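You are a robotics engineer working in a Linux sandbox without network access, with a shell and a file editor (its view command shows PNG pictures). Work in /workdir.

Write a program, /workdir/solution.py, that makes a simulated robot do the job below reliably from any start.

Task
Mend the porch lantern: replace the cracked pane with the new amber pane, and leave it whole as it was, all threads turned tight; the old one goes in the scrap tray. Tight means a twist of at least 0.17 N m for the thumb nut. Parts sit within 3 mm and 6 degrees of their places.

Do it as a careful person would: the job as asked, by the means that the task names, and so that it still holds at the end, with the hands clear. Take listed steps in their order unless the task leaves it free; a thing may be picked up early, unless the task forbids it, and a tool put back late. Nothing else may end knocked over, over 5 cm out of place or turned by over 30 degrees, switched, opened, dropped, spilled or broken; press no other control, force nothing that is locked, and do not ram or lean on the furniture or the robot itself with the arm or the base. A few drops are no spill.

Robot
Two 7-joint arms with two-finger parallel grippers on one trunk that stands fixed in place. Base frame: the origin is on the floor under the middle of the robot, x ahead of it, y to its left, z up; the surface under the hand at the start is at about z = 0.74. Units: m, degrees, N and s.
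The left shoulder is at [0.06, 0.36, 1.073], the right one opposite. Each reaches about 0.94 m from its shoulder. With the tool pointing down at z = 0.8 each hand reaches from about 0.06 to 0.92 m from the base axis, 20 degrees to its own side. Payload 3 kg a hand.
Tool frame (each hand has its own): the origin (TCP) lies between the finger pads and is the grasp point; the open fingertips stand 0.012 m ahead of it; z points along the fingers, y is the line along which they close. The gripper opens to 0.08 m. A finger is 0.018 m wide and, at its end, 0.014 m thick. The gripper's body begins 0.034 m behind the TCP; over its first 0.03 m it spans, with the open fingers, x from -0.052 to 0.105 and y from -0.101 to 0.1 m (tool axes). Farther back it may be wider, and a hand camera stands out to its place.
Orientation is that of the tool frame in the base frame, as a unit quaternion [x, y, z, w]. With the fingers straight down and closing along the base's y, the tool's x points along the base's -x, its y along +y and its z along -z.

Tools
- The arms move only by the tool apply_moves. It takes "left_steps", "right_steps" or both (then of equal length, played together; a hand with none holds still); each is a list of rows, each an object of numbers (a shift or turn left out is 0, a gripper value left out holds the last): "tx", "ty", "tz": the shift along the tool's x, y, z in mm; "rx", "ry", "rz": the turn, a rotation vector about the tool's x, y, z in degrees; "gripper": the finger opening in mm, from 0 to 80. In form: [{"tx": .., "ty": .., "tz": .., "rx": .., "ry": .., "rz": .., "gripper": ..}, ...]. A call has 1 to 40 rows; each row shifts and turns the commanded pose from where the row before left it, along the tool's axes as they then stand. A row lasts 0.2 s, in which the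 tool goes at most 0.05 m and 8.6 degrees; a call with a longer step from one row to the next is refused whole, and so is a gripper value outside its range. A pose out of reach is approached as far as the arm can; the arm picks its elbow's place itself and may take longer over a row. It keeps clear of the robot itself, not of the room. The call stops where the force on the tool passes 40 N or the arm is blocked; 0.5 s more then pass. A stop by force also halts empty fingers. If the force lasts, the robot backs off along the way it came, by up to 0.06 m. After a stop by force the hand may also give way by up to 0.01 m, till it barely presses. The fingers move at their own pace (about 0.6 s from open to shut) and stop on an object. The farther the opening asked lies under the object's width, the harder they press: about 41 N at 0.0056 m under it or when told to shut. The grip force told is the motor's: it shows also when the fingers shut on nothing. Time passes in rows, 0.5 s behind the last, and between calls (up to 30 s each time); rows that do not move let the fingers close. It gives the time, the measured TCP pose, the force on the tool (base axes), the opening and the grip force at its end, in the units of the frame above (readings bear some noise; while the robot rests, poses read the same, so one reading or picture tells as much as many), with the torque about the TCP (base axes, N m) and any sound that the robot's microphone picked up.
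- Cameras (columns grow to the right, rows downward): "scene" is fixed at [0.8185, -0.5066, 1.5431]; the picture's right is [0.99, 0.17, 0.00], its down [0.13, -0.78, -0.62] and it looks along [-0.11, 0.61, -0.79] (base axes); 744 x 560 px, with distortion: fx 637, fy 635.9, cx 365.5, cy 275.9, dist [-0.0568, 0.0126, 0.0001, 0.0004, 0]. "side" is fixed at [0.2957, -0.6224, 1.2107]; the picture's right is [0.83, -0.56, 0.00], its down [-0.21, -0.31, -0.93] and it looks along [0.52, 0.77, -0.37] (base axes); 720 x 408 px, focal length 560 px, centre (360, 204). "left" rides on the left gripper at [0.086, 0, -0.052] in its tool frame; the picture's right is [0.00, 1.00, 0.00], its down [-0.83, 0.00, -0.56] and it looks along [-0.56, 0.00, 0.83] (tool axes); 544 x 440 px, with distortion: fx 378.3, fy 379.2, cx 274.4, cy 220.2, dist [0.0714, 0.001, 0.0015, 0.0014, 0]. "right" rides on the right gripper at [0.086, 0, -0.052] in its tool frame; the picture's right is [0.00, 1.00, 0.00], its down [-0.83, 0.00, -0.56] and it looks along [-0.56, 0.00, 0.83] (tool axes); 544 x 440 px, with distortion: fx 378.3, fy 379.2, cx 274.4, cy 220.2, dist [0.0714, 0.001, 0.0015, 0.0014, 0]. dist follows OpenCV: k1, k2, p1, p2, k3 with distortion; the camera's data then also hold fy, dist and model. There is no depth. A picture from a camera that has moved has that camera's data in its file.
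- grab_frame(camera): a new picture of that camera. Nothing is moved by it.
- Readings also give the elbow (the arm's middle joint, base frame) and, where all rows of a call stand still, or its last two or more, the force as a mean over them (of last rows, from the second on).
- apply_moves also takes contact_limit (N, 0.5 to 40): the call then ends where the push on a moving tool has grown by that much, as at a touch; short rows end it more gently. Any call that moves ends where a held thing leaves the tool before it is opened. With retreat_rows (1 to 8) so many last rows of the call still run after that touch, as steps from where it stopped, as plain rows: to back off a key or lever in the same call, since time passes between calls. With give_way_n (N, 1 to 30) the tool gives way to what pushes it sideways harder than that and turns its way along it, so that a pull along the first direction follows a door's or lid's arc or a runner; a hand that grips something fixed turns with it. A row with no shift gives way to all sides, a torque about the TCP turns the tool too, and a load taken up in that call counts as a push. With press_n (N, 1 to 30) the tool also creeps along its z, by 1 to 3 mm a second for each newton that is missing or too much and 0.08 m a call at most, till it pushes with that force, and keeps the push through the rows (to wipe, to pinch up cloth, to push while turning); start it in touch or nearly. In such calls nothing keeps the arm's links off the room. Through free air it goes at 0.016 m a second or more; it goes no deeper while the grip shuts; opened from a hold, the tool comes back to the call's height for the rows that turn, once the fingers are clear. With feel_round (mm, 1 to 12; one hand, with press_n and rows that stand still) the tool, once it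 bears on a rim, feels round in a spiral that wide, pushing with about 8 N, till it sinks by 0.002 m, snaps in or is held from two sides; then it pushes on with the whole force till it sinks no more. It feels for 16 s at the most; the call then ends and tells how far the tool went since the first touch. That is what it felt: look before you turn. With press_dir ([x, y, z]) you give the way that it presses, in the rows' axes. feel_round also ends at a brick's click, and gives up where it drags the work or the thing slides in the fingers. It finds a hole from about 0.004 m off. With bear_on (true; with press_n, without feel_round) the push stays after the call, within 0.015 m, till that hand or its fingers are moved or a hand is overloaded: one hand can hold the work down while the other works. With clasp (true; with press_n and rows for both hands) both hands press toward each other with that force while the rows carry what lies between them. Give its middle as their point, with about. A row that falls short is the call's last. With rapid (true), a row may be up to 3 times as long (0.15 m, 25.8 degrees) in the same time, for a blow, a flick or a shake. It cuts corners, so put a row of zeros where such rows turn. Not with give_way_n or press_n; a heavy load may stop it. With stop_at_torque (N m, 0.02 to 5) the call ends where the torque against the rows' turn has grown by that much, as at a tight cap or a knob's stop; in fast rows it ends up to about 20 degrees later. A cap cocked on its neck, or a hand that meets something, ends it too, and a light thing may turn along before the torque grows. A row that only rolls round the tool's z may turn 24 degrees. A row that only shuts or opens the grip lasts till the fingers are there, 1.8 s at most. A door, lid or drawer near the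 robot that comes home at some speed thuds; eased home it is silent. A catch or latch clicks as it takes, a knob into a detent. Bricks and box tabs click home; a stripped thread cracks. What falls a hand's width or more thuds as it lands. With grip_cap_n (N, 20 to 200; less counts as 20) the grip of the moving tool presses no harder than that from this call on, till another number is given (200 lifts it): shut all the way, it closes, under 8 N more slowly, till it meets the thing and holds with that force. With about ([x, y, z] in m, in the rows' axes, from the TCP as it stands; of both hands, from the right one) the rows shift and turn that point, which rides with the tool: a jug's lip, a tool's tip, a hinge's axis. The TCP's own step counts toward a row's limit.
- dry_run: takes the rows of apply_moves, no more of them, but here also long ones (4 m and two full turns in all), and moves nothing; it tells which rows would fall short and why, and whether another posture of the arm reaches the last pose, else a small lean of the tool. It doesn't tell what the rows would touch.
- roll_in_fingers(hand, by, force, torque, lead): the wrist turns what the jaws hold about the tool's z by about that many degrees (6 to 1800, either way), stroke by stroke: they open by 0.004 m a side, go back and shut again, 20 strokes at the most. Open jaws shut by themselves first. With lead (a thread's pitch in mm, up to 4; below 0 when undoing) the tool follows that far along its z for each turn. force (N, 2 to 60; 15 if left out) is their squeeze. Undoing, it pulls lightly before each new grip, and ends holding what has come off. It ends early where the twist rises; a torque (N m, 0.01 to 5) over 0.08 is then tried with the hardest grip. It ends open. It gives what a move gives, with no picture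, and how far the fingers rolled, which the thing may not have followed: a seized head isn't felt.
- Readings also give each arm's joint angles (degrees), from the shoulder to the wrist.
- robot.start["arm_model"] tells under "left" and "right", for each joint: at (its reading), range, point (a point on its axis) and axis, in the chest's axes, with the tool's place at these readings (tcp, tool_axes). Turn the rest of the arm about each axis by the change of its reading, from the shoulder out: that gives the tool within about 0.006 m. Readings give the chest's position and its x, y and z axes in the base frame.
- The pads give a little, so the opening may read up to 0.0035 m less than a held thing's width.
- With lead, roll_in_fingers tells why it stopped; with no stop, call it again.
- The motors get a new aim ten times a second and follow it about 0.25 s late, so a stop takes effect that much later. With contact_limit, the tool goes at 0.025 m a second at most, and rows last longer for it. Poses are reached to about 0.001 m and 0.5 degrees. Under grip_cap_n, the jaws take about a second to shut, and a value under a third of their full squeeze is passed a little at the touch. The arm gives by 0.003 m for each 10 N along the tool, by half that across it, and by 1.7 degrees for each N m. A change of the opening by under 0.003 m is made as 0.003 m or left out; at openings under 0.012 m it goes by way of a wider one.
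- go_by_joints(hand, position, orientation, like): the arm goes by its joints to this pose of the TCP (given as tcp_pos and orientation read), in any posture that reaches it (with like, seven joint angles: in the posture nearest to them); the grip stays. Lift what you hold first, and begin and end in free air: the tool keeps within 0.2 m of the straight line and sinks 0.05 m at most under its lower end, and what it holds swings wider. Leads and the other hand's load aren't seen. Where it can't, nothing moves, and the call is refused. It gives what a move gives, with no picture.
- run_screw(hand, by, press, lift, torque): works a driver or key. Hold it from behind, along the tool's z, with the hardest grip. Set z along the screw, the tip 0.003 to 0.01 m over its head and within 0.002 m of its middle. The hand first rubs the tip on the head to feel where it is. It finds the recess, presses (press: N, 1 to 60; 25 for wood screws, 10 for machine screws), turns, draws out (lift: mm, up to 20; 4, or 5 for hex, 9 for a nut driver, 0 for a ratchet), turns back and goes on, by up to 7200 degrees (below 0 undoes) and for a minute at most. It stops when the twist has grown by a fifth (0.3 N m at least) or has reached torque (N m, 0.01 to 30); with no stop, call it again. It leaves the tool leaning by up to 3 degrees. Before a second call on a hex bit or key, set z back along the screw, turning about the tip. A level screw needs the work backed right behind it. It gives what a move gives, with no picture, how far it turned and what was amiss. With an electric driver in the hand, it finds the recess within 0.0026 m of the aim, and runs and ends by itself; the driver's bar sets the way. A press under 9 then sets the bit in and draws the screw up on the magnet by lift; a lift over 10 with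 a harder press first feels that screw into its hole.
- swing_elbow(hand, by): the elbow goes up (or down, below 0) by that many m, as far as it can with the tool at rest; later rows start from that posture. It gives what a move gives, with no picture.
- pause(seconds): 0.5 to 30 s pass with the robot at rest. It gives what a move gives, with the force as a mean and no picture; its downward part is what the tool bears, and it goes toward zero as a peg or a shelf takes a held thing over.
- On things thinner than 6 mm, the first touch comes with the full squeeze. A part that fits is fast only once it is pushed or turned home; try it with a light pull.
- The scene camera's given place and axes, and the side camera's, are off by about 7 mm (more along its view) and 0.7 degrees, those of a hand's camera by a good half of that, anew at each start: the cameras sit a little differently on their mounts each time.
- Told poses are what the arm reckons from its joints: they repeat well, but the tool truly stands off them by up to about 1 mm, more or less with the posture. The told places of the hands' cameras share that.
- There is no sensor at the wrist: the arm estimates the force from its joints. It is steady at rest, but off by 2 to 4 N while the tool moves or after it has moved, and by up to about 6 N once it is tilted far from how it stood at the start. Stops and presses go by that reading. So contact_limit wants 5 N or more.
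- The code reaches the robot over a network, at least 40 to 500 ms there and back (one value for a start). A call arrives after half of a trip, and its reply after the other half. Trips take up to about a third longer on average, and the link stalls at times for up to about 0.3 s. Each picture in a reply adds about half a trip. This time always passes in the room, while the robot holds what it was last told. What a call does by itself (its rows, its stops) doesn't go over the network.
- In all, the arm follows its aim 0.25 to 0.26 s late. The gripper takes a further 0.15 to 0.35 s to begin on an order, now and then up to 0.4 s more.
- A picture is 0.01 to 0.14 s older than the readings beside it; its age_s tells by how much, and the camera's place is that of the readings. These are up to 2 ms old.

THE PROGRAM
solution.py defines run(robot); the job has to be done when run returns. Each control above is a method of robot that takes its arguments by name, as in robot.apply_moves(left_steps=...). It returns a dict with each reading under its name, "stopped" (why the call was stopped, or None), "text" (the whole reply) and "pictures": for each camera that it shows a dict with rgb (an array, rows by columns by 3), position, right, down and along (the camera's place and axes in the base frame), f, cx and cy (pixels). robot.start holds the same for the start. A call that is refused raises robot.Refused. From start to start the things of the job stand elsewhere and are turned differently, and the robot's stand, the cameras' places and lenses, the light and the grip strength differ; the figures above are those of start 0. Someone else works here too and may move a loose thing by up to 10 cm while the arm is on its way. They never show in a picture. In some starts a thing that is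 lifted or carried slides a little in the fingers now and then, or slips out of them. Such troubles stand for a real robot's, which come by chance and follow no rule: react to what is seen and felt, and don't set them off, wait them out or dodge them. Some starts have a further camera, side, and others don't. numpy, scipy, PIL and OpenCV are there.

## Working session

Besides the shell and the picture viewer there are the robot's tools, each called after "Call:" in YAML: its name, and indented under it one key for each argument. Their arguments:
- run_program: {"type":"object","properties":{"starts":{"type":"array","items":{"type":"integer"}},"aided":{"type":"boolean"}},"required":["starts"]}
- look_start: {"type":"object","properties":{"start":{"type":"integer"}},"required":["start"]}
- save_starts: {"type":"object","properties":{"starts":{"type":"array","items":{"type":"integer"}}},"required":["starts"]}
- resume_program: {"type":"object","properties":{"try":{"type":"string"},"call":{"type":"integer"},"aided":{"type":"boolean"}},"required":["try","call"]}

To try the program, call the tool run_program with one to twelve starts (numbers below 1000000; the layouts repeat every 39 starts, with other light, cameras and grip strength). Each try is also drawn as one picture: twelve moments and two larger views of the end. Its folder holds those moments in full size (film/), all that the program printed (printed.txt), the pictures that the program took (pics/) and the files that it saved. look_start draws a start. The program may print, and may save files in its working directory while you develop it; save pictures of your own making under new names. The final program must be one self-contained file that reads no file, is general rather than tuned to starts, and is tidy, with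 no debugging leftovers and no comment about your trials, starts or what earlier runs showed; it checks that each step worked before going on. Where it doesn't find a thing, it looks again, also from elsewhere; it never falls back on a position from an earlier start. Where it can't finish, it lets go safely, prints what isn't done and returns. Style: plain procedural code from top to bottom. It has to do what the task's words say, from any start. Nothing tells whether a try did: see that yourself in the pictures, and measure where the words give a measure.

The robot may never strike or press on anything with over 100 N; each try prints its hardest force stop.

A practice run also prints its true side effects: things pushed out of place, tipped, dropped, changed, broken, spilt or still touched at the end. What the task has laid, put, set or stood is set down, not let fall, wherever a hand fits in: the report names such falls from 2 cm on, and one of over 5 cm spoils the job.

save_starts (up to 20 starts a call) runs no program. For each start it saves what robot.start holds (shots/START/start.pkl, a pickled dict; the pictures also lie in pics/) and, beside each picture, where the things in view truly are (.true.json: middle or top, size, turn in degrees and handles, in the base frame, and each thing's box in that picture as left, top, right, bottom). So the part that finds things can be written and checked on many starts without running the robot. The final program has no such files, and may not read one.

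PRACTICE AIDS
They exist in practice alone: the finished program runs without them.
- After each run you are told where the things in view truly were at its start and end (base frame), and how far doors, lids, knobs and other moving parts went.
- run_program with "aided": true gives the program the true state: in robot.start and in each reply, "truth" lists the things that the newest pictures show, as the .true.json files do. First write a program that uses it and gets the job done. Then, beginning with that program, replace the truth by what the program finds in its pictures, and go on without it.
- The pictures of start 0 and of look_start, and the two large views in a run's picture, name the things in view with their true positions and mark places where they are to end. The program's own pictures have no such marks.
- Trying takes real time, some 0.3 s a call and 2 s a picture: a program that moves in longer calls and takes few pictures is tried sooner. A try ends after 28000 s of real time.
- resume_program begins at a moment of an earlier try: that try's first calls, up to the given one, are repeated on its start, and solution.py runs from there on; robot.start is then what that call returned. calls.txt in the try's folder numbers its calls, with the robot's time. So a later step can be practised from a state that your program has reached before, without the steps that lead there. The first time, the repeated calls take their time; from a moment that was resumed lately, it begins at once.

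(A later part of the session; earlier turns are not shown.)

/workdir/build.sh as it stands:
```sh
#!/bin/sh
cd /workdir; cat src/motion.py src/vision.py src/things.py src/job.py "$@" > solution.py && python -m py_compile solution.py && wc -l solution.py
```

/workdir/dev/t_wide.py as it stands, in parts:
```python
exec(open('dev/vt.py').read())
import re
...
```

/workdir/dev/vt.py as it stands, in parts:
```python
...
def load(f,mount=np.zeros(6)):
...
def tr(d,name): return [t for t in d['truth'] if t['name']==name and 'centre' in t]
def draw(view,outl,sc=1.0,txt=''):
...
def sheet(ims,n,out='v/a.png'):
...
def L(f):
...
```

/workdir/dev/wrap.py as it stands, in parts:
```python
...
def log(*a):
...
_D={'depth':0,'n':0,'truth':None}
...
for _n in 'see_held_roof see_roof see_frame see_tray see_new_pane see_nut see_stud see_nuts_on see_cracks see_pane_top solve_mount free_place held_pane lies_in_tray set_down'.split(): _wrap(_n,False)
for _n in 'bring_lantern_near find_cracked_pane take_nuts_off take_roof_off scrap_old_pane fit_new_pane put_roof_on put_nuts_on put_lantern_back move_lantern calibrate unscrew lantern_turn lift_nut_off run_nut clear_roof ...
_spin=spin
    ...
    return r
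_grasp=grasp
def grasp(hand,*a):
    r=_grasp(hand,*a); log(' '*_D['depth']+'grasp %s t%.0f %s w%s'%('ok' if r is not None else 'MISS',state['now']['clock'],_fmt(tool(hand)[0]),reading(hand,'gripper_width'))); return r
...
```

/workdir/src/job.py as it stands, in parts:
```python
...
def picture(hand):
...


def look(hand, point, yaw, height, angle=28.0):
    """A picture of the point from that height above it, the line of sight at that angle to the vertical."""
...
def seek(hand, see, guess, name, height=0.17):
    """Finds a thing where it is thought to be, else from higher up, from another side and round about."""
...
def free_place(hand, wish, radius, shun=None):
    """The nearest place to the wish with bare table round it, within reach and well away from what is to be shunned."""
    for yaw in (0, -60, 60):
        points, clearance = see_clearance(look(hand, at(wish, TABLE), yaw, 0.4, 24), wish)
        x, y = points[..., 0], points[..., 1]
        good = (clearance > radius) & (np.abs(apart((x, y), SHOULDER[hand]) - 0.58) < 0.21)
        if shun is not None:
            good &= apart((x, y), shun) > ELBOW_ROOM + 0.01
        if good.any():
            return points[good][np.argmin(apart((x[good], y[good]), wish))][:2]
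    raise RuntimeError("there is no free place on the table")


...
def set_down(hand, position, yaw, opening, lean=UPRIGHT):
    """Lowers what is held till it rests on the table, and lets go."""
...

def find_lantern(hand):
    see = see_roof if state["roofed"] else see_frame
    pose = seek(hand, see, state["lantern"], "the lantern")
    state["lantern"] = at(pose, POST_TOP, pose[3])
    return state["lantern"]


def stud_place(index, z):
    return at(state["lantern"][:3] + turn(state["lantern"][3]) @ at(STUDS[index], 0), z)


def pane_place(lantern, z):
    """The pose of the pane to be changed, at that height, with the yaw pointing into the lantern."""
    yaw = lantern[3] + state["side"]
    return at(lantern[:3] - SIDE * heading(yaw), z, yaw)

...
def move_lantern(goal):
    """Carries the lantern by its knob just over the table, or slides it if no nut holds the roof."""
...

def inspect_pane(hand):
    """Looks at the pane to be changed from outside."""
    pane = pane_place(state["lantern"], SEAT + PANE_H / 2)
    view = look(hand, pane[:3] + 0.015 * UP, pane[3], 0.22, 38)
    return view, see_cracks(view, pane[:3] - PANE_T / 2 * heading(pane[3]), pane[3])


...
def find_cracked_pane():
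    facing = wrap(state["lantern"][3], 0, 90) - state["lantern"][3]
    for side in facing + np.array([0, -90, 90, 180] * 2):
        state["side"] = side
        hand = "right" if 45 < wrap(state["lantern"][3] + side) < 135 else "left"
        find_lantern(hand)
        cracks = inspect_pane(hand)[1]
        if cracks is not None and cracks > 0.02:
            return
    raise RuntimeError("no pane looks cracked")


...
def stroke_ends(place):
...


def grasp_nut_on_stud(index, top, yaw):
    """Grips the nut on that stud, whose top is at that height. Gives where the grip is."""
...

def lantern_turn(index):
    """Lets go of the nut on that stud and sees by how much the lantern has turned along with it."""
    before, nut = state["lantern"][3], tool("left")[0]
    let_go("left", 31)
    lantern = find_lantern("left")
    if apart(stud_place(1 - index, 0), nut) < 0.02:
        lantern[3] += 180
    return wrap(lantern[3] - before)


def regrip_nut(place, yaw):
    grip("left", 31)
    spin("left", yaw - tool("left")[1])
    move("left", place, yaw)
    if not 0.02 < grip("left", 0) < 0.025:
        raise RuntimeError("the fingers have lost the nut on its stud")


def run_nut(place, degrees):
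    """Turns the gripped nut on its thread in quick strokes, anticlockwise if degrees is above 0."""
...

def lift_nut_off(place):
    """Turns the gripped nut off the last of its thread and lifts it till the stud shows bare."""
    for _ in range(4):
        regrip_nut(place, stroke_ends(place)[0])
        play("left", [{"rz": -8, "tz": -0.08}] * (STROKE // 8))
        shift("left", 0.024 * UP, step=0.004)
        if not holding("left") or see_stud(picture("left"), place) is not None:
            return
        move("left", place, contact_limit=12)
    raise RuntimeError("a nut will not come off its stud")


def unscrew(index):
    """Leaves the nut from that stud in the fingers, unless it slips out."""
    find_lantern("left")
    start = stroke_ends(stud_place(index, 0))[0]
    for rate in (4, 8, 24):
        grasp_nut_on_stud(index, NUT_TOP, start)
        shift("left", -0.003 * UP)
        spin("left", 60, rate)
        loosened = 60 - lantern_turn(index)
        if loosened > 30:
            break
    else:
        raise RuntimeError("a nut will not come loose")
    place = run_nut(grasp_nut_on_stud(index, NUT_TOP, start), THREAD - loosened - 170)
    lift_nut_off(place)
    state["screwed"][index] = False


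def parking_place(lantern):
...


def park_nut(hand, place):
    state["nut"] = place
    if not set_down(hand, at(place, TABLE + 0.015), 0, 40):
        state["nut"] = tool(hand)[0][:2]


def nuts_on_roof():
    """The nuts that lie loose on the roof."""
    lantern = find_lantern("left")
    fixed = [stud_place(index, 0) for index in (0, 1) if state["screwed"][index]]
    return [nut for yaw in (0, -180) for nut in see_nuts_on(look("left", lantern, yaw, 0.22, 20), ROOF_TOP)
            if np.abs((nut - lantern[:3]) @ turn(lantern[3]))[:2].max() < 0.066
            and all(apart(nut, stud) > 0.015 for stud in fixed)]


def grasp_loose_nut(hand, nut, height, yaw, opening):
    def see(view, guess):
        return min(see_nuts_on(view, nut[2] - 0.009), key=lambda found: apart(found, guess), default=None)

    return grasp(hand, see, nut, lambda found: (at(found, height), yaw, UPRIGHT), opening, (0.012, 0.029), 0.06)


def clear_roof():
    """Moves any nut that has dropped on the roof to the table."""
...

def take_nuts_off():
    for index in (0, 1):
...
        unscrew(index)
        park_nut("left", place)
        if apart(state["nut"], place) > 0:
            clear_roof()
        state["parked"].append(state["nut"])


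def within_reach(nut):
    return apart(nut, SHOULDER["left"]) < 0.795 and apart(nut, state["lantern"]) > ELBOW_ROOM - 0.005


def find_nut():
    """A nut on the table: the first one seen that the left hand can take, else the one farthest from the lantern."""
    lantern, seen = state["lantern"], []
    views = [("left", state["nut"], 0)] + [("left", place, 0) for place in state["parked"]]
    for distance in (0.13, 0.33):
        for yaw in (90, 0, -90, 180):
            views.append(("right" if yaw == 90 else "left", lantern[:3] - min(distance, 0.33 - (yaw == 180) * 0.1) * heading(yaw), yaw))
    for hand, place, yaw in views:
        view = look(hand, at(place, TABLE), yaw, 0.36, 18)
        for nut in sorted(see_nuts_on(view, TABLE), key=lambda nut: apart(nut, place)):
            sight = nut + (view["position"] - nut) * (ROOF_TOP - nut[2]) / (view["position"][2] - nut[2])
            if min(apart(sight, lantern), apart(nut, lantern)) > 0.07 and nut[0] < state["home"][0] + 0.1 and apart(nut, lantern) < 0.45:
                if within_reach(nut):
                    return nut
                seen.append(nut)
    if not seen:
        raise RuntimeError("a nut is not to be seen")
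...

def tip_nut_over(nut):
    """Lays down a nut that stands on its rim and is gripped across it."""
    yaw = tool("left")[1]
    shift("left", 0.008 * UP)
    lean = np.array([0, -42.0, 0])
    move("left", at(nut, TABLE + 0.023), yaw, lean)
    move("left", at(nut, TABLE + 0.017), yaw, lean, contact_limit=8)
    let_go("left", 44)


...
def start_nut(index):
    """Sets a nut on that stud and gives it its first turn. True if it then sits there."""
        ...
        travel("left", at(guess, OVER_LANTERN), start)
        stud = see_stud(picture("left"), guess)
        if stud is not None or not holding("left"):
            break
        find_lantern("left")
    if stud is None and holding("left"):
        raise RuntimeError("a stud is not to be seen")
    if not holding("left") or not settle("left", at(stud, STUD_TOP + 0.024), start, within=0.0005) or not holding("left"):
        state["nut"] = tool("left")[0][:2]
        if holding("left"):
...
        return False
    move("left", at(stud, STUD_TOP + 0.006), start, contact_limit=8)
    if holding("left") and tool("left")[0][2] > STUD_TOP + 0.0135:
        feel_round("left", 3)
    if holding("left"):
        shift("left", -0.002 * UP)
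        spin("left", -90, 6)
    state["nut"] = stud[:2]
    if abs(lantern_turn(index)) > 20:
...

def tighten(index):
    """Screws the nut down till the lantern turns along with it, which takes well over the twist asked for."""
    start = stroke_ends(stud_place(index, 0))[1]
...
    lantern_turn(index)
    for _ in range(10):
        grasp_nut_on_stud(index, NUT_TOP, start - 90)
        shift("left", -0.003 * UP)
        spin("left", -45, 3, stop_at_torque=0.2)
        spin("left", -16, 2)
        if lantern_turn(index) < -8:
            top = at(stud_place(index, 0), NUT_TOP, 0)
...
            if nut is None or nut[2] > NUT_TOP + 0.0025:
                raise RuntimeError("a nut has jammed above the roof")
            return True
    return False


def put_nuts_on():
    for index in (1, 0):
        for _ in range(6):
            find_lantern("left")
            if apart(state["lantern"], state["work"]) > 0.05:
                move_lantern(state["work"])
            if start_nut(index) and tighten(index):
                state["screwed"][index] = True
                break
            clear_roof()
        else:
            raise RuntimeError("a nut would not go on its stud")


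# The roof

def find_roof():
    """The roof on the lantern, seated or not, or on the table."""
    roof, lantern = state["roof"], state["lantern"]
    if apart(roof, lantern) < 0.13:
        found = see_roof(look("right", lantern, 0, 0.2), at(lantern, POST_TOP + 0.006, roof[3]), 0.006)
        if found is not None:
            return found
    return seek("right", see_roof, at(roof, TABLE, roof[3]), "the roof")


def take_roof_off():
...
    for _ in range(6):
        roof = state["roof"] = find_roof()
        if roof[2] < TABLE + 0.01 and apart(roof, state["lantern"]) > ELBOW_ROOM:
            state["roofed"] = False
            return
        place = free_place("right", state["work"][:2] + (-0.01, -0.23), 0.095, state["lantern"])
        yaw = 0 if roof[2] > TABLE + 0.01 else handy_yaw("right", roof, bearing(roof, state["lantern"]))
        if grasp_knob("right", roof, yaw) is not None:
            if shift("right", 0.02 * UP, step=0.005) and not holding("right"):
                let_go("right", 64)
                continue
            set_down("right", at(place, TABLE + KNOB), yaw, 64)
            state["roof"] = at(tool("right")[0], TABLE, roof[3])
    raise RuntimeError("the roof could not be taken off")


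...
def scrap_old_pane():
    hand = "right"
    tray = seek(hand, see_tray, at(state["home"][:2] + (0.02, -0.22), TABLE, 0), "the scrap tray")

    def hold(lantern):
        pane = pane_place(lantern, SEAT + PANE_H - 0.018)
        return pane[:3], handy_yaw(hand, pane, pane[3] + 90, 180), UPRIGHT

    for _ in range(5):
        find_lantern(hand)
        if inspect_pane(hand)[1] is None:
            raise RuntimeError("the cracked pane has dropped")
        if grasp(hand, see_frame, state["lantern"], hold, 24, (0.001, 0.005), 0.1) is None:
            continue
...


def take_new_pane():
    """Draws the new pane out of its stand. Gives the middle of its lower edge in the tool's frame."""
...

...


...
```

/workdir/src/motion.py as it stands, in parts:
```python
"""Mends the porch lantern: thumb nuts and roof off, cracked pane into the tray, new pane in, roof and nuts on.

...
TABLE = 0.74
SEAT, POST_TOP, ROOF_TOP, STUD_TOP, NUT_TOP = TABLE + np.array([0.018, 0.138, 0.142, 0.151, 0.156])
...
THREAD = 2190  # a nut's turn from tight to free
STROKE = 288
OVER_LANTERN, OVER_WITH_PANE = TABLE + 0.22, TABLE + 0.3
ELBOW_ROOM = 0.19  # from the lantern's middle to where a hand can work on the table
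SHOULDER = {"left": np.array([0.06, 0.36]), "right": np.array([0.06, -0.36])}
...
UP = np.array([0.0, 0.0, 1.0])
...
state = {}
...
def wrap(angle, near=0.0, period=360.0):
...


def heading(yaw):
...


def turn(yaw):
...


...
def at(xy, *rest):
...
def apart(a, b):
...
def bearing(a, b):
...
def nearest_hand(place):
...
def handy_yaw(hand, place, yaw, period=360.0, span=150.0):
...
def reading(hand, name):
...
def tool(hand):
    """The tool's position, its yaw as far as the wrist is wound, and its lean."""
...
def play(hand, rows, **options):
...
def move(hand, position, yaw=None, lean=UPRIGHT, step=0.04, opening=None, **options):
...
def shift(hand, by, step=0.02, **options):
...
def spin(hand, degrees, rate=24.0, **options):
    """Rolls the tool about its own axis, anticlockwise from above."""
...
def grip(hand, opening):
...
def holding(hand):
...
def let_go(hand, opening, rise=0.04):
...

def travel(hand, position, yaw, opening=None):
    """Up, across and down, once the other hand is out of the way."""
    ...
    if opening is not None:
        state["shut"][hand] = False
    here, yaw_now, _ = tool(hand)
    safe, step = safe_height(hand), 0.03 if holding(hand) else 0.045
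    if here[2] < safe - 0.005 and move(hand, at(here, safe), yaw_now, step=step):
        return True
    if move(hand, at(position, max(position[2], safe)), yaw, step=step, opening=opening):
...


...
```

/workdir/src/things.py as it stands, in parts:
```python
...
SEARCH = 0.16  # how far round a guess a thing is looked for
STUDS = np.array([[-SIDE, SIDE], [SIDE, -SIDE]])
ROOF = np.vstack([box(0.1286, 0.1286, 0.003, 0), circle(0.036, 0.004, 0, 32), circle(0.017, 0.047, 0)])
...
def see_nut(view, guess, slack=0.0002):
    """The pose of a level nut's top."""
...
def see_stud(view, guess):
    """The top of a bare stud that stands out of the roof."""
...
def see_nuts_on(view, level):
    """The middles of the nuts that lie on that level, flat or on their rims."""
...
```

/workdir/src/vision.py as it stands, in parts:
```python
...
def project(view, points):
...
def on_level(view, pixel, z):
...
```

```bash
cd /workdir && sed -n '/> put_nuts_on/,/> tighten/p' runs/018_start16/log.txt | cut -c1-150 | head -42; sed -n '/t884/,/t1101/p' runs/018_start10/log.txt | cut -c1-130; python - <<'E'
import pickle,glob
for n in (75,83):
    f=glob.glob('runs/018_start16/%03d_*'%n)[0]; d=pickle.load(open(f,'rb')); print(f,d['left_tcp_pos'],d['left_orientation'],d['left_joint angles'])
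f=glob.glob('runs/018_start16/091_*')[0]; d=pickle.load(open(f,'rb')); print(f,d['left_tcp_pos'],d['left_orientation'],d['left_joint angles'])
E
```

```text
> put_nuts_on t749
 see_roof #72 [0.4563 0.0137 0.8780 2.1] q0.94 T:roof d[-0.7, -0.3] z0.905 y-88 t0
 > start_nut t758 1
  > fetch_nut t758
   see_nuts_on #73 ([0.4650 0.3286 0.7490],[0.4464 0.2543 0.7490])
   see_nuts_on #74 ([0.4645 0.3276 0.7490])
   grasp ok t782 [0.4642 0.3276 0.7549] w0.023
  see_stud #75 [0.5031 -0.0324 0.8910]
  free_place #76 [0.4355 0.3288]
   ! t824 l [0.4357 0.3293 0.7555] y-0 w0.023 the force on the tool changed by as much as was aske
  set_down #76 True
 start_nut #76 False
 > clear_roof t827
  see_roof #77 [0.4563 0.0133 0.8780 2.1] q0.92 T:roof d[-0.7, -0.7] z0.905 y-88 t0
  see_nuts_on #78 ()
  see_nuts_on #79 ()
 see_roof #80 [0.4564 0.0133 0.8779 2.1] q0.93 T:roof d[-0.6, -0.7] z0.905 y-88 t0
 > start_nut t848 1
  > fetch_nut t848
   see_nuts_on #81 ([0.4474 0.2540 0.7490],[0.4357 0.3293 0.7490])
   see_nuts_on #82 ([0.4348 0.3286 0.7490])
   grasp ok t870 [0.4348 0.3288 0.7546] w0.023
  see_stud #83 [0.5033 -0.0324 0.8910]
  free_place #84 [0.4355 0.3288]
   ! t912 l [0.4357 0.3287 0.7544] y0 w0.023 the force on the tool changed by as much as was aske
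  set_down #84 True
 start_nut #84 False
 > clear_roof t915
  see_roof #85 [0.4565 0.0132 0.8779 2.1] q0.93 T:roof d[-0.5, -0.8] z0.905 y-88 t0
  see_nuts_on #86 ()
  see_nuts_on #87 ()
 see_roof #88 [0.4565 0.0132 0.8780 2.1] q0.92 T:roof d[-0.5, -0.8] z0.905 y-88 t0
 > start_nut t935 1
  > fetch_nut t935
   see_nuts_on #89 ([0.4471 0.2544 0.7490],[0.4360 0.3292 0.7490])
   see_nuts_on #90 ([0.4353 0.3278 0.7490])
   grasp ok t959 [0.4347 0.3283 0.7548] w0.0227
  see_stud #91 [0.5037 -0.0323 0.8910]
  ! t985 l [0.5041 -0.0314 0.9027] y58 w0.0227 the force on the tool changed by as much as was aske
  spin -90 of -90 Tz -0.160 > -0.040 Fz 4.7
  > lantern_turn t990 1
   see_roof #92 [0.4564 0.0123 0.8780 1.1809] q0.90 T:roof d[-0.6, -0.7] z0.905 y-88 t0
  ! t884 l [0.5331 0.1636 0.9607] y47 w0.0 the held thing left the tool; the commanded pose is 
  see_stud #87 [0.5276 0.1204 0.8910]
 start_nut #87 False
 > clear_roof t884
  see_roof #88 [0.5683 0.0694 0.8781 -7.7] q0.91 T:roof d[0.3, -0.6] z0.905 y-98 t0
  see_nuts_on #89 ([0.6090 0.0168 0.8910])
  see_nuts_on #90 ([0.6071 0.0163 0.8910])
 see_roof #91 [0.5682 0.0695 0.8780 -7.7] q0.92 T:roof d[0.2, -0.5] z0.905 y-98 t0
 > start_nut t901 0
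  > fetch_nut t901
   see_nuts_on #92 ([0.5335 0.1747 0.7490])
   see_nuts_on #93 ([0.5329 0.1735 0.7490])
   see_nuts_on #94 ([0.5336 0.1735 0.7490])
   see_nuts_on #95 ()
   see_nuts_on #96 ([0.5337 0.1742 0.7490])
   see_nuts_on #97 ([0.5331 0.1733 0.7490])
   see_nuts_on #98 ([0.5329 0.1735 0.7490])
   see_nuts_on #99 ()
   see_nuts_on #100 ()
   see_nuts_on #101 ([0.5329 0.1738 0.7490])
   see_nuts_on #102 ([0.5325 0.1740 0.7490])
   > move_lantern t954 [0.6023 -0.0342 0.8780 0.0047]
    see_roof #103 [0.5687 0.0704 0.8780 -7.6] q0.88 T:roof d[0.7, 0.4] z0.905 y-98 t0
    see_roof #104 [0.5688 0.0705 0.8782 -7.6] q0.91 T:roof d[0.8, 0.5] z0.905 y-98 t0
    grasp ok t973 [0.5684 0.0700 0.9159] w0.0328
    see_roof #105 [0.6033 -0.0343 0.8781 -0.0559] q0.90 T:roof d[0.3, 0.7] z0.905 y-90 t0
   free_place #106 [0.5481 0.3045]
   see_nuts_on #107 ([0.5331 0.1734 0.7490])
   grasp ok t1005 [0.5327 0.1738 0.7543] w0.023
    ! t1020 l [0.5480 0.3047 0.7543] y-0 w0.023 the force on the tool changed by as much as was aske
   set_down #107 True
   > move_lantern t1022 [0.5581 0.0645 0.8780 0.0047]
    see_roof #108 [0.6032 -0.0347 0.8780 -0.0795] q0.89 T:roof d[0.2, 0.3] z0.905 y-90 t0
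    see_roof #109 [0.6034 -0.0343 0.8781 -0.0497] q0.88 T:roof d[0.4, 0.7] z0.905 y-90 t0
    grasp ok t1039 [0.6037 -0.0344 0.9164] w0.0331
    see_roof #110 [0.5603 0.0648 0.8781 -4.6] q0.89 T:roof d[0.3, -0.2] z0.905 y-95 t0
    see_roof #111 [0.5602 0.0645 0.8782 -4.6] q0.89 T:roof d[0.2, -0.5] z0.905 y-95 t0
    grasp ok t1063 [0.5599 0.0648 0.9158] w0.0328
    see_roof #112 [0.5571 0.0651 0.8780 0.3852] q0.86 T:roof d[0.1, 0.1] z0.905 y-90 t0
   see_nuts_on #113 ([0.5485 0.3044 0.7490])
   see_nuts_on #114 ([0.5473 0.3040 0.7490])
   grasp ok t1096 [0.5468 0.3045 0.7545] w0.0226
  ! t1101 l [0.5465 0.3043 0.8970] y-43 w0.0 the held thing left the tool; the commanded pose is 
runs/018_start16/075_start_nut.pkl [0.5029, -0.0291, 0.9615] [-0.477, 0.879, 0.0, -0.003] [163.9, -28.5, -118.1, 115.2, -30.5, 54.8, 118.6]
runs/018_start16/083_start_nut.pkl [0.5034, -0.0296, 0.9626] [-0.478, 0.878, -0.005, -0.001] [163.5, -28.2, -117.8, 115.6, -30.6, 54.0, 118.7]
runs/018_start16/091_start_nut.pkl [0.5051, -0.0309, 0.9596] [-0.482, 0.876, 0.0, 0.0] [84.7, 21.0, -45.9, 115.7, 19.3, 51.0, 85.9]
```

```bash
cd /workdir && python - <<'E'
import pickle,glob,numpy as np
for run in sorted(glob.glob('runs/01[78]_*')):
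    J={'left':[],'right':[]}
    for f in sorted(glob.glob(run+'/*.pkl')):
        d=pickle.load(open(f,'rb')); h=list(d['pictures'])[0]
        p=d[h+'_tcp_pos']; b=np.degrees(np.arctan2(p[1]-(0.36 if h=='left' else -0.36),p[0]-0.06))
        j=d[h+'_joint angles']; J[h].append([*j,b,d[h+'_elbow'][2]])
        if run.endswith('018_start16') and h=='left' and (28<int(f.split('/')[-1][:3])<44 or 54<int(f.split('/')[-1][:3])<96) and int(f.split('/')[-1][:3])%2: print('   ',f.split('/')[-1][:12],np.round(p,2),np.round(j).astype(int),round(b),np.round(d[h+'_elbow'],2))
    print(run[5:],*['%s j1 %d..%d j3 %d..%d j5 %d..%d'%(h[0],*[g(np.array(J[h])[:,k]) for k in(0,2,4) for g in(min,max)]) for h in J])
d=pickle.load(open('shots/0/start.pkl','rb')); print([(j['range']) for j in d['arm_model']['left']['joints']] if 'joints' in d['arm_model']['left'] else d['arm_model']['left'].keys())
print([(j['range']) for j in d['arm_model']['right']['joints']])
E
```

```text
017_start1 l j1 -111..57 j3 -20..118 j5 -54..43 r j1 5..24 j3 -1..36 j5 -6..9
017_start2 l j1 -19..56 j3 -10..61 j5 -31..6 r j1 8..40 j3 -21..30 j5 -25..13
017_start3 l j1 -12..78 j3 -38..58 j5 -39..19 r j1 1..21 j3 0..38 j5 -5..12
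017_start4 l j1 -48..48 j3 -11..87 j5 -53..50 r j1 -1..29 j3 -20..43 j5 -13..4
017_start5 l j1 -15..76 j3 -37..60 j5 -33..21 r j1 5..25 j3 -1..33 j5 -4..10
017_start6 l j1 -36..56 j3 -31..65 j5 -34..9 r j1 3..33 j3 0..43 j5 -22..0
017_start7 l j1 -24..85 j3 -46..66 j5 -34..22 r j1 1..22 j3 0..39 j5 -6..11
017_start8 l j1 -42..55 j3 -4..88 j5 -56..10 r j1 2..40 j3 -13..37 j5 -24..9
018_start10 l j1 -11..163 j3 -137..40 j5 -79..53 r j1 0..31 j3 2..43 j5 -23..4
018_start11 l j1 -9..99 j3 -63..54 j5 -24..32 r j1 -9..19 j3 7..41 j5 -13..16
018_start12 l j1 -10..64 j3 -28..53 j5 -26..15 r j1 -6..25 j3 0..38 j5 -24..6
018_start13 l j1 -4..142 j3 -129..41 j5 -40..55 r j1 0..23 j3 4..41 j5 -13..8
018_start14 l j1 -1..125 j3 -107..45 j5 -74..54 r j1 -2..24 j3 5..39 j5 -10..14
018_start15 l j1 -3..126 j3 -127..47 j5 -48..21 r j1 1..28 j3 0..35 j5 -8..11
    029_inspect_ [0.33 0.02 1.  ] [  5 -21  47 145  20  50  37] -52 [-0.    0.3   1.39]
    031_find_lan [0.45 0.01 0.99] [  0   2  42 128  -2  51  43] -41 [0.13 0.3  1.39]
    033_find_lan [0.45 0.02 0.99] [ 10   2  31 129  -1  50  42] -41 [0.13 0.3  1.39]
    035_lift_nut [0.41 0.06 0.93] [ 22  -2  19 144   1  38  99] -40 [0.12 0.31 1.39]
    037_find_lan [0.45 0.01 1.  ] [ 24   1  17 129   0  50  42] -41 [0.13 0.3  1.39]
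    039_find_lan [0.45 0.02 1.  ] [ 29   1  12 129  -1  49  42] -41 [0.13 0.3  1.39]
    041_lift_nut [ 0.5  -0.03  0.93] [ 60  18 -20 117   9  46  94] -41 [0.17 0.22 1.35]
    055_take_new [0.67 0.2  0.99] [ 39  22 -27 105  12  56   7] -14 [0.23 0.27 1.34]
    057_take_new [0.57 0.2  1.17] [ 41  -6 -23 109  -2  76  19] -17 [0.12 0.35 1.4 ]
    059_take_new [0.59 0.21 0.92] [ 41  15 -26 126  10  41  13] -15 [0.2  0.29 1.36]
    061_lower_in [0.41 0.01 1.02] [ 62  -6 -17 134  -2  52 -42] -45 [0.1  0.33 1.39]
    063_find_lan [0.45 0.01 1.  ] [ 59   2 -18 129   1  50  41] -41 [0.13 0.3  1.39]
    073_find_nut [0.44 0.33 1.05] [ 48 -38 -41 150 -27  63  27] -5 [0.   0.51 1.36]
    075_start_nu [ 0.5  -0.03  0.96] [ 164  -28 -118  115  -30   55  119] -41 [0.26 0.34 1.33]
    077_find_lan [0.45 0.01 1.  ] [137 -41 -88 126 -46  65  73] -42 [0.27 0.44 1.32]
    079_nuts_on_ [0.45 0.01 1.05] [142 -70 -75 120 -65  93 -94] -42 [0.34 0.48 1.2 ]
    081_find_nut [0.41 0.33 1.05] [ 75 -71 -58 151 -53  88  50] -5 [0.05 0.65 1.22]
    083_start_nu [ 0.5  -0.03  0.96] [ 164  -28 -118  116  -31   54  119] -41 [0.26 0.34 1.33]
    085_find_lan [0.45 0.01 1.  ] [137 -41 -88 126 -46  65  74] -42 [0.27 0.44 1.31]
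    087_nuts_on_ [0.45 0.01 1.05] [142 -71 -74 120 -66  93 -95] -42 [0.34 0.47 1.2 ]
    089_find_nut [0.41 0.33 1.05] [ 75 -72 -58 151 -53  88  50] -5 [0.05 0.66 1.21]
    091_start_nu [ 0.51 -0.03  0.96] [ 85  21 -46 116  19  51  86] -41 [0.13 0.2  1.35]
    093_start_nu [ 0.5  -0.06  0.97] [ 64  18 -22 112   8  52 -53] -43 [0.16 0.22 1.35]
    095_find_lan [0.45 0.01 1.  ] [ 48   1  -6 129   0  50  42] -42 [0.13 0.3  1.39]
018_start16 l j1 -2..163 j3 -118..47 j5 -94..19 r j1 -5..23 j3 8..41 j5 -9..15
018_start9 l j1 -6..80 j3 -41..51 j5 -22..19 r j1 0..27 j3 1..33 j5 -7..12
dict_keys(['at', 'range', 'point', 'axis', 'slides', 'tcp', 'tool_axes'])Traceback (most recent call last):
  File "<stdin>", line 11, in <module>
KeyError: 'joints'
```

```bash
cd /workdir && cat > /tmp/a.py <<'E'
exec(open('dev/vt.py').read())
ims=[]; n=0; miss=0
for f in sorted(glob.glob('runs/01[678]_*/*.pkl')):
    nm=f.split('/')[-1][4:-4]
    if nm not in('find_nut','grasp_loose_nut','free_place','take_new_pane','find_roof'): continue
    v,d,h=L(f)
    if d['mount'] is None: continue
    T=[t for t in tr(d,'thumb nut')]
    for p in see_nuts_on(v,TABLE):
        n+=1
        if any(apart(t['centre'],p)<0.006 and t['centre'][2]<0.76 for t in T): continue
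        c=project(v,p).astype(int); im=np.pad(draw(v,None),((40,40),(40,40),(0,0)))[c[1]:c[1]+80,c[0]:c[0]+80]
        im=cv2.resize(im,None,fx=1.6,fy=1.6); cv2.putText(im,'%s %s'%(f.split('/')[1][2:].replace('_start','.'),f.split('/')[2][:3]),(2,10),0,0.35,(0,255,255),1); cv2.putText(im,'%.2f %.2f'%tuple(p[:2]),(2,122),0,0.35,(0,255,255),1); ims.append(im)
print(n,len(ims))
sheet(ims[:72],12)
E
python /tmp/a.py
```

```text
241 33
```

View /workdir/v/a.png

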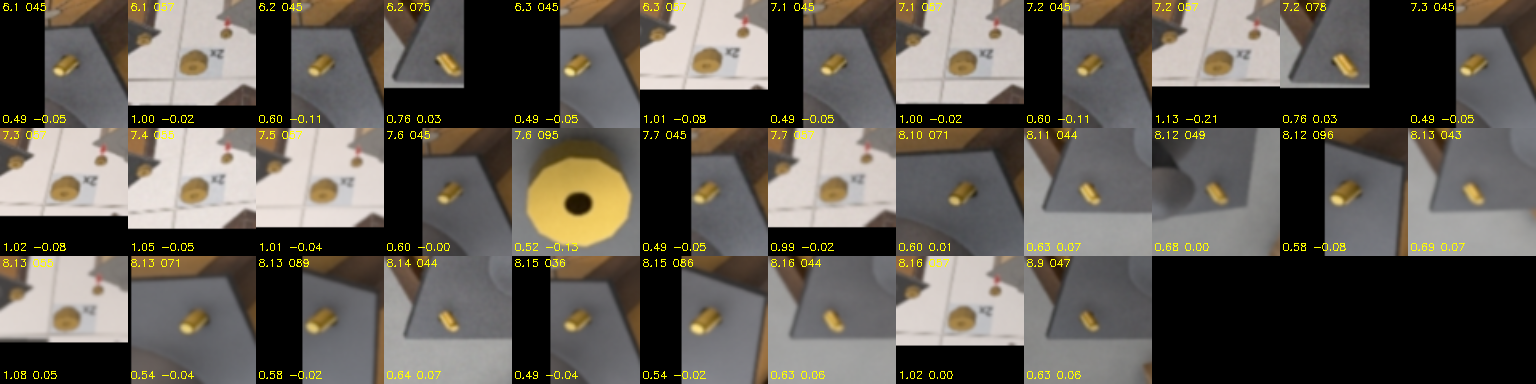

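```bash
cd /workdir && python - <<'E'
m=open('src/motion.py').read()
m=m.replace('''def travel(hand, position, yaw, opening=None):''','''def straighten(hand):
    """Brings the elbow back over the arm once it has wandered, so that the wrist has its full range."""
    joints = reading(hand, "joint angles")
    if abs(joints[2]) < 40 and abs(joints[1] * np.sin(np.radians(joints[2]))) < 12:
        return
    here, yaw, _ = tool(hand)
    move(hand, at(here, max(here[2], OVER_WITH_PANE)), yaw)
    sense, ahead = 1 if hand == "left" else -1, bearing(SHOULDER[hand], here)
    like = [-sense * ahead, joints[1] * np.cos(np.radians(joints[2])), 0, joints[3], 0, joints[5], sense * (yaw - ahead)]
    try:
        state["now"] = state["robot"].go_by_joints(hand=hand, position=reading(hand, "tcp_pos"),
                                                   orientation=reading(hand, "orientation"), like=[float(a) for a in like])
    except state["robot"].Refused:
        state["now"] = state["robot"].swing_elbow(hand=hand, by=0.1)


def travel(hand, position, yaw, opening=None):''')
m=m.replace('''        state["shut"][hand] = False
    here, yaw_now, _ = tool(hand)
    safe,''','''        state["shut"][hand] = False
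    if not holding(hand):
        straighten(hand)
    here, yaw_now, _ = tool(hand)
    safe,''')
open('src/motion.py','w').write(m)

j=open('src/job.py').read()
def rep(a,b,new):
    global j
    i=j.index(a); k=j.index(b,i); j=j[:i]+new+j[k:]
rep('def find_lantern','def stud_place','''def find_lantern(hand):
    """The roof looks the same after half a turn, but a lantern that has turned with a nut has left that stud in place."""
    studs = [stud_place(index, 0) for index in (0, 1)]
    pose = seek(hand, see_roof if state["roofed"] else see_frame, state["lantern"], "the lantern")
    state["lantern"] = at(pose, POST_TOP, pose[3])
    if any(apart(stud_place(1 - index, 0), studs[index]) < 0.02 for index in (0, 1)):
        state["lantern"][3] += 180
    return state["lantern"]


def over_roof(point):
    return np.abs((point - state["lantern"][:3]) @ turn(state["lantern"][3]))[:2].max() < 0.066


''')
rep('def inspect_pane','def inspect_pane','''def keep_lantern_near(hand):
    lantern, work = find_lantern(hand), state["work"]
    if apart(lantern, work) > 0.05 or abs(wrap(lantern[3] - work[3])) > 40:
        move_lantern(work)


''')
rep('def lantern_turn','def regrip_nut','''def lantern_turn():
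    """Lets go of the nut and sees by how much the lantern has turned along with it."""
    before = state["lantern"][3]
    let_go("left", 31)
    return wrap(find_lantern("left")[3] - before)


''')
j=j.replace("lantern_turn(index)","lantern_turn()")
rep('def lift_nut_off','def unscrew','''def lift_nut_off(place):
    """Turns the gripped nut off the last of its thread under a light pull and lifts it till the stud shows bare."""
    for _ in range(4):
        regrip_nut(place, stroke_ends(place)[0])
        shift("left", 0.0016 * UP)
        play("left", [{"rz": -8, "tz": -0.04}] * (STROKE // 8))
        shift("left", 0.024 * UP, step=0.004)
        if holding("left") and see_stud(picture("left"), place) is None:
            move("left", place, contact_limit=12)
            if holding("left"):
                continue
        return
    raise RuntimeError("a nut will not come off its stud")


''')
j=j.replace('''    """Leaves the nut from that stud in the fingers, unless it slips out."""
    find_lantern("left")
''','''    """Leaves the nut from that stud in the fingers, unless it slips out."""
''')
rep('def park_nut','def grasp_loose_nut','''def park_nut(hand, place):
    """False if the nut slips out on the way."""
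    arrived = holding(hand) and set_down(hand, at(place, TABLE + 0.015), 0, 40)
    state["nut"] = tool(hand)[0][:2]
    return arrived


def nuts_on_roof():
    """The nuts that lie loose on the roof."""
    lantern = find_lantern("left")
    fixed = [stud_place(index, 0) for index in (0, 1) if state["screwed"][index]]
    return [nut for yaw in (0, -180) for nut in see_nuts_on(look("left", lantern, yaw, 0.22, 20), ROOF_TOP)
            if over_roof(nut) and all(apart(nut, stud) > 0.015 for stud in fixed)]


''')
rep('def take_nuts_off','def tip_nut_over','''def take_nuts_off():
    for index in (0, 1):
        keep_lantern_near("left")
        place = parking_place(state["lantern"])
        unscrew(index)
        if not park_nut("left", place):
            clear_roof()
        state["parked"].append(state["nut"])


def within_reach(nut):
    return apart(nut, SHOULDER["left"]) < 0.78 and nut[1] > -0.25


def find_nut():
    """A nut on the table, looked for where it was last and then all round the lantern."""
    lantern = state["lantern"]
    views = [(place, 0) for place in [state["nut"]] + state["parked"]]
    for distances in ((0.13, 0.13, 0.13, 0.13), (0.33, 0.28, 0.33, 0.22)):
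        views += [(lantern[:3] - distance * heading(yaw), yaw) for yaw, distance in zip((-90, 0, 90, 180), distances)]
    for place, yaw in views:
        view = look("left" if place[1] > -0.1 else "right", at(place, TABLE), yaw, 0.36, 18)
        for nut in sorted(see_nuts_on(view, TABLE), key=lambda nut: apart(nut, place)):
            sight = on_level(view, project(view, nut), ROOF_TOP)
            if not over_roof(sight) and nut[0] < state["home"][0] + 0.12 and 0.06 < apart(nut, lantern) < 0.55:
                return nut
    raise RuntimeError("a nut is not to be seen")


''')
rep('def tighten','# The roof\n','''def tighten(index):
    """Screws the nut down till the lantern turns along with it or the fingers keep slipping, both past the twist asked for."""
    start, stops = stroke_ends(stud_place(index, 0))[1], 0
    run_nut(grasp_nut_on_stud(index, NUT_TOP + 0.0058, start), -(THREAD - 90 - 120))
    lantern_turn()
    for _ in range(16):
        grasp_nut_on_stud(index, NUT_TOP, start - 90)
        shift("left", -0.003 * UP)
        stops += spin("left", -45, 3, stop_at_torque=0.22)
        spin("left", -20, 2)
        if lantern_turn() < -8 or stops > 7:
            top = at(stud_place(index, 0), NUT_TOP, 0)
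            nut = see_nut(look("left", top, -90, 0.12), top, 0.0029)
            return nut is not None and nut[2] < NUT_TOP + 0.0015
    return False


def put_nuts_on():
    for index in (1, 0):
        for _ in range(8):
            keep_lantern_near("left")
            if start_nut(index):
                break
            clear_roof()
        else:
            raise RuntimeError("a nut would not go on its stud")
        if not tighten(index):
            raise RuntimeError("a nut would not go tight on the roof")
        state["screwed"][index] = True


''')
j=j.replace('''    state["roof"] = find_lantern("right")
''','''    keep_lantern_near("right")
    state["roof"] = state["lantern"]
''')
j=j.replace('''        if inspect_pane(hand)[1] is None:
            raise RuntimeError("the cracked pane has dropped")''','''        cracks = inspect_pane(hand)[1]
        if cracks is None or cracks < CRACKED:
            raise RuntimeError("the cracked pane is not where it was")''')
j=j.replace("cracks > 0.02","cracks > CRACKED")
j=j.replace('''        state["nut"] = tool("left")[0][:2]
        if holding("left"):
            park_nut("left", parking_place(state["lantern"]))
        return False''','''        park_nut("left", state["nut"])
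        return False''')
open('src/job.py','w').write(j)
t=open('src/things.py').read()
t=t.replace("STUDS = np.array","CRACKED = 0.02  # the share of dark lines from which a pane counts as cracked\nSTUDS = np.array")
open('src/things.py','w').write(t)
w=open('dev/wrap.py').read()
w=w.replace("_grasp=grasp\n","""_straighten=straighten
def straighten(hand):
    a=reading(hand,'joint angles'); t=state['now']['clock']; p=tool(hand)[0]; _straighten(hand); b=reading(hand,'joint angles')
    if state['now']['clock']>t: log(' '*_D['depth']+'straighten',hand[0],'%.1fs'%(state['now']['clock']-t),np.round(a).astype(int),np.round(b).astype(int),np.round((tool(hand)[0]-p)*1000),state['now']['stopped'] or '')
_grasp=grasp
""")
open('dev/wrap.py','w').write(w)
E
sed -n '/^def fetch_nut/,/^def tighten/p' src/job.py; ./build.sh dev/wrap.py
```

```text
def fetch_nut():
    """Leaves a nut level and centred in the left hand's fingers."""
    for _ in range(10):
        nut = find_nut()
        state["nut"] = nut[:2]
        if apart(nut, state["lantern"]) < ELBOW_ROOM - 0.005:
            away = nut + (ELBOW_ROOM + 0.03) * heading(bearing(nut, state["lantern"]))
            move_lantern(at(away, *state["work"][2:]))
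        hand = "left" if within_reach(nut) else "right"
        yaw = handy_yaw(hand, nut, bearing(nut, state["lantern"]), span=105)
        if hand == "right" or apart(state["lantern"], state["work"]) > 0.06:
            place = parking_place(state["work"]) if hand == "left" else free_place("left", state["work"][:2] - (0, 0.2), 0.04, state["work"])
            if apart(nut, place) > 0.07 and grasp_loose_nut(hand, nut, TABLE + 0.015, yaw, 44) is not None:
                park_nut(hand, place)
            if apart(state["nut"], state["work"]) > ELBOW_ROOM:
                move_lantern(state["work"])
        elif grasp_loose_nut("left", nut, TABLE + 0.015, yaw - 45, 44) is not None:
            first = reading("left", "gripper_width")
            grip("left", 36)
            spin("left", 90)
            second = grip("left", 0)
            if min(first, second) > 0.019:
                return
            if second < 0.019:
                grip("left", 36)
                spin("left", -90)
                grip("left", 0)
            tip_nut_over(tool("left")[0])
    raise RuntimeError("a nut could not be picked up")


def start_nut(index):
    """Sets a nut on that stud and gives it its first turn. True if it then sits there."""
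    fetch_nut()
    start = stroke_ends(stud_place(index, 0))[1]
    stud = None
    for _ in range(3):
        guess = stud_place(index, STUD_TOP)
        travel("left", at(guess, OVER_LANTERN), start)
        stud = see_stud(picture("left"), guess)
        if stud is not None or not holding("left"):
            break
        find_lantern("left")
    if stud is None and holding("left"):
        raise RuntimeError("a stud is not to be seen")
    if not holding("left") or not settle("left", at(stud, STUD_TOP + 0.024), start, within=0.0005) or not holding("left"):
        park_nut("left", state["nut"])
        return False
    move("left", at(stud, STUD_TOP + 0.006), start, contact_limit=8)
    if holding("left") and tool("left")[0][2] > STUD_TOP + 0.0135:
        feel_round("left", 3)
    if holding("left"):
        shift("left", -0.002 * UP)
        spin("left", -90, 6)
    state["nut"] = stud[:2]
    if abs(lantern_turn()) > 20:
        raise RuntimeError("a nut has jammed on its stud")
    top = at(stud_place(index, 0), NUT_TOP + 0.006, 0)
    nut = see_nut(look("left", top, -90, 0.12), top)
    return nut is not None and apart(nut, top) < 0.004


def tighten(index):
1316 solution.py
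```

```bash
cd /workdir && python - <<'E'
j=open('src/job.py').read()
def rep(a,b,new):
    global j
    i=j.index(a); k=j.index(b,i); j=j[:i]+new+j[k:]
j=j.replace("- 0.58) < 0.21)","- 0.57) < 0.2)").replace("nut[1] > -0.25","nut[1] > -0.28")
rep('def fetch_nut','def start_nut','''def centre_nut(nut):
    """Grips a nut on the table from two sides in turn. True if it is then level and centred in the fingers."""
    yaw = handy_yaw("left", nut, bearing(nut, state["lantern"]), span=105)
    if grasp_loose_nut("left", nut, TABLE + 0.015, yaw - 45, 44) is None:
        return False
    widths = [reading("left", "gripper_width")]
    for swing in (90, -90):
        grip("left", 36)
        spin("left", swing)
        widths.append(grip("left", 0))
        if min(widths) > 0.019:
            return True
        if widths[-1] > 0.019:
            tip_nut_over(tool("left")[0])
            return False
    let_go("left", 44)
    return False


def fetch_nut():
    """Leaves a nut in the left hand. One that lies by the lantern or out of reach is first put somewhere handier."""
    work = state["work"]
    for _ in range(12):
        nut = find_nut()
        state["nut"] = nut[:2]
        if apart(nut, state["lantern"]) < ELBOW_ROOM:
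            away = nut + (ELBOW_ROOM + 0.03) * heading(bearing(nut, state["lantern"]))
            move_lantern(at(free_place(nearest_hand(away), away[:2], 0.09, nut), *work[2:]))
        hand = "left" if within_reach(nut) else "right"
        if hand == "right" or apart(state["lantern"], work) > 0.06 and apart(nut, work) < ELBOW_ROOM + 0.005:
            place = parking_place(work) if hand == "left" else free_place("left", work[:2] - (0.1, 0.18), 0.04, work)
            yaw = handy_yaw(hand, nut, bearing(nut, state["lantern"]))
            if grasp_loose_nut(hand, nut, TABLE + 0.015, yaw, 44) is not None and not park_nut(hand, place):
                clear_roof()
        elif apart(state["lantern"], work) > 0.06:
            move_lantern(work)
        elif centre_nut(nut):
            return
    raise RuntimeError("a nut could not be picked up")


''')
open('src/job.py','w').write(j)
E
sed -i 's/fetch_nut tip_nut_over/fetch_nut centre_nut tip_nut_over/' dev/wrap.py; ./build.sh dev/wrap.py
```

```text
1326 solution.py
```

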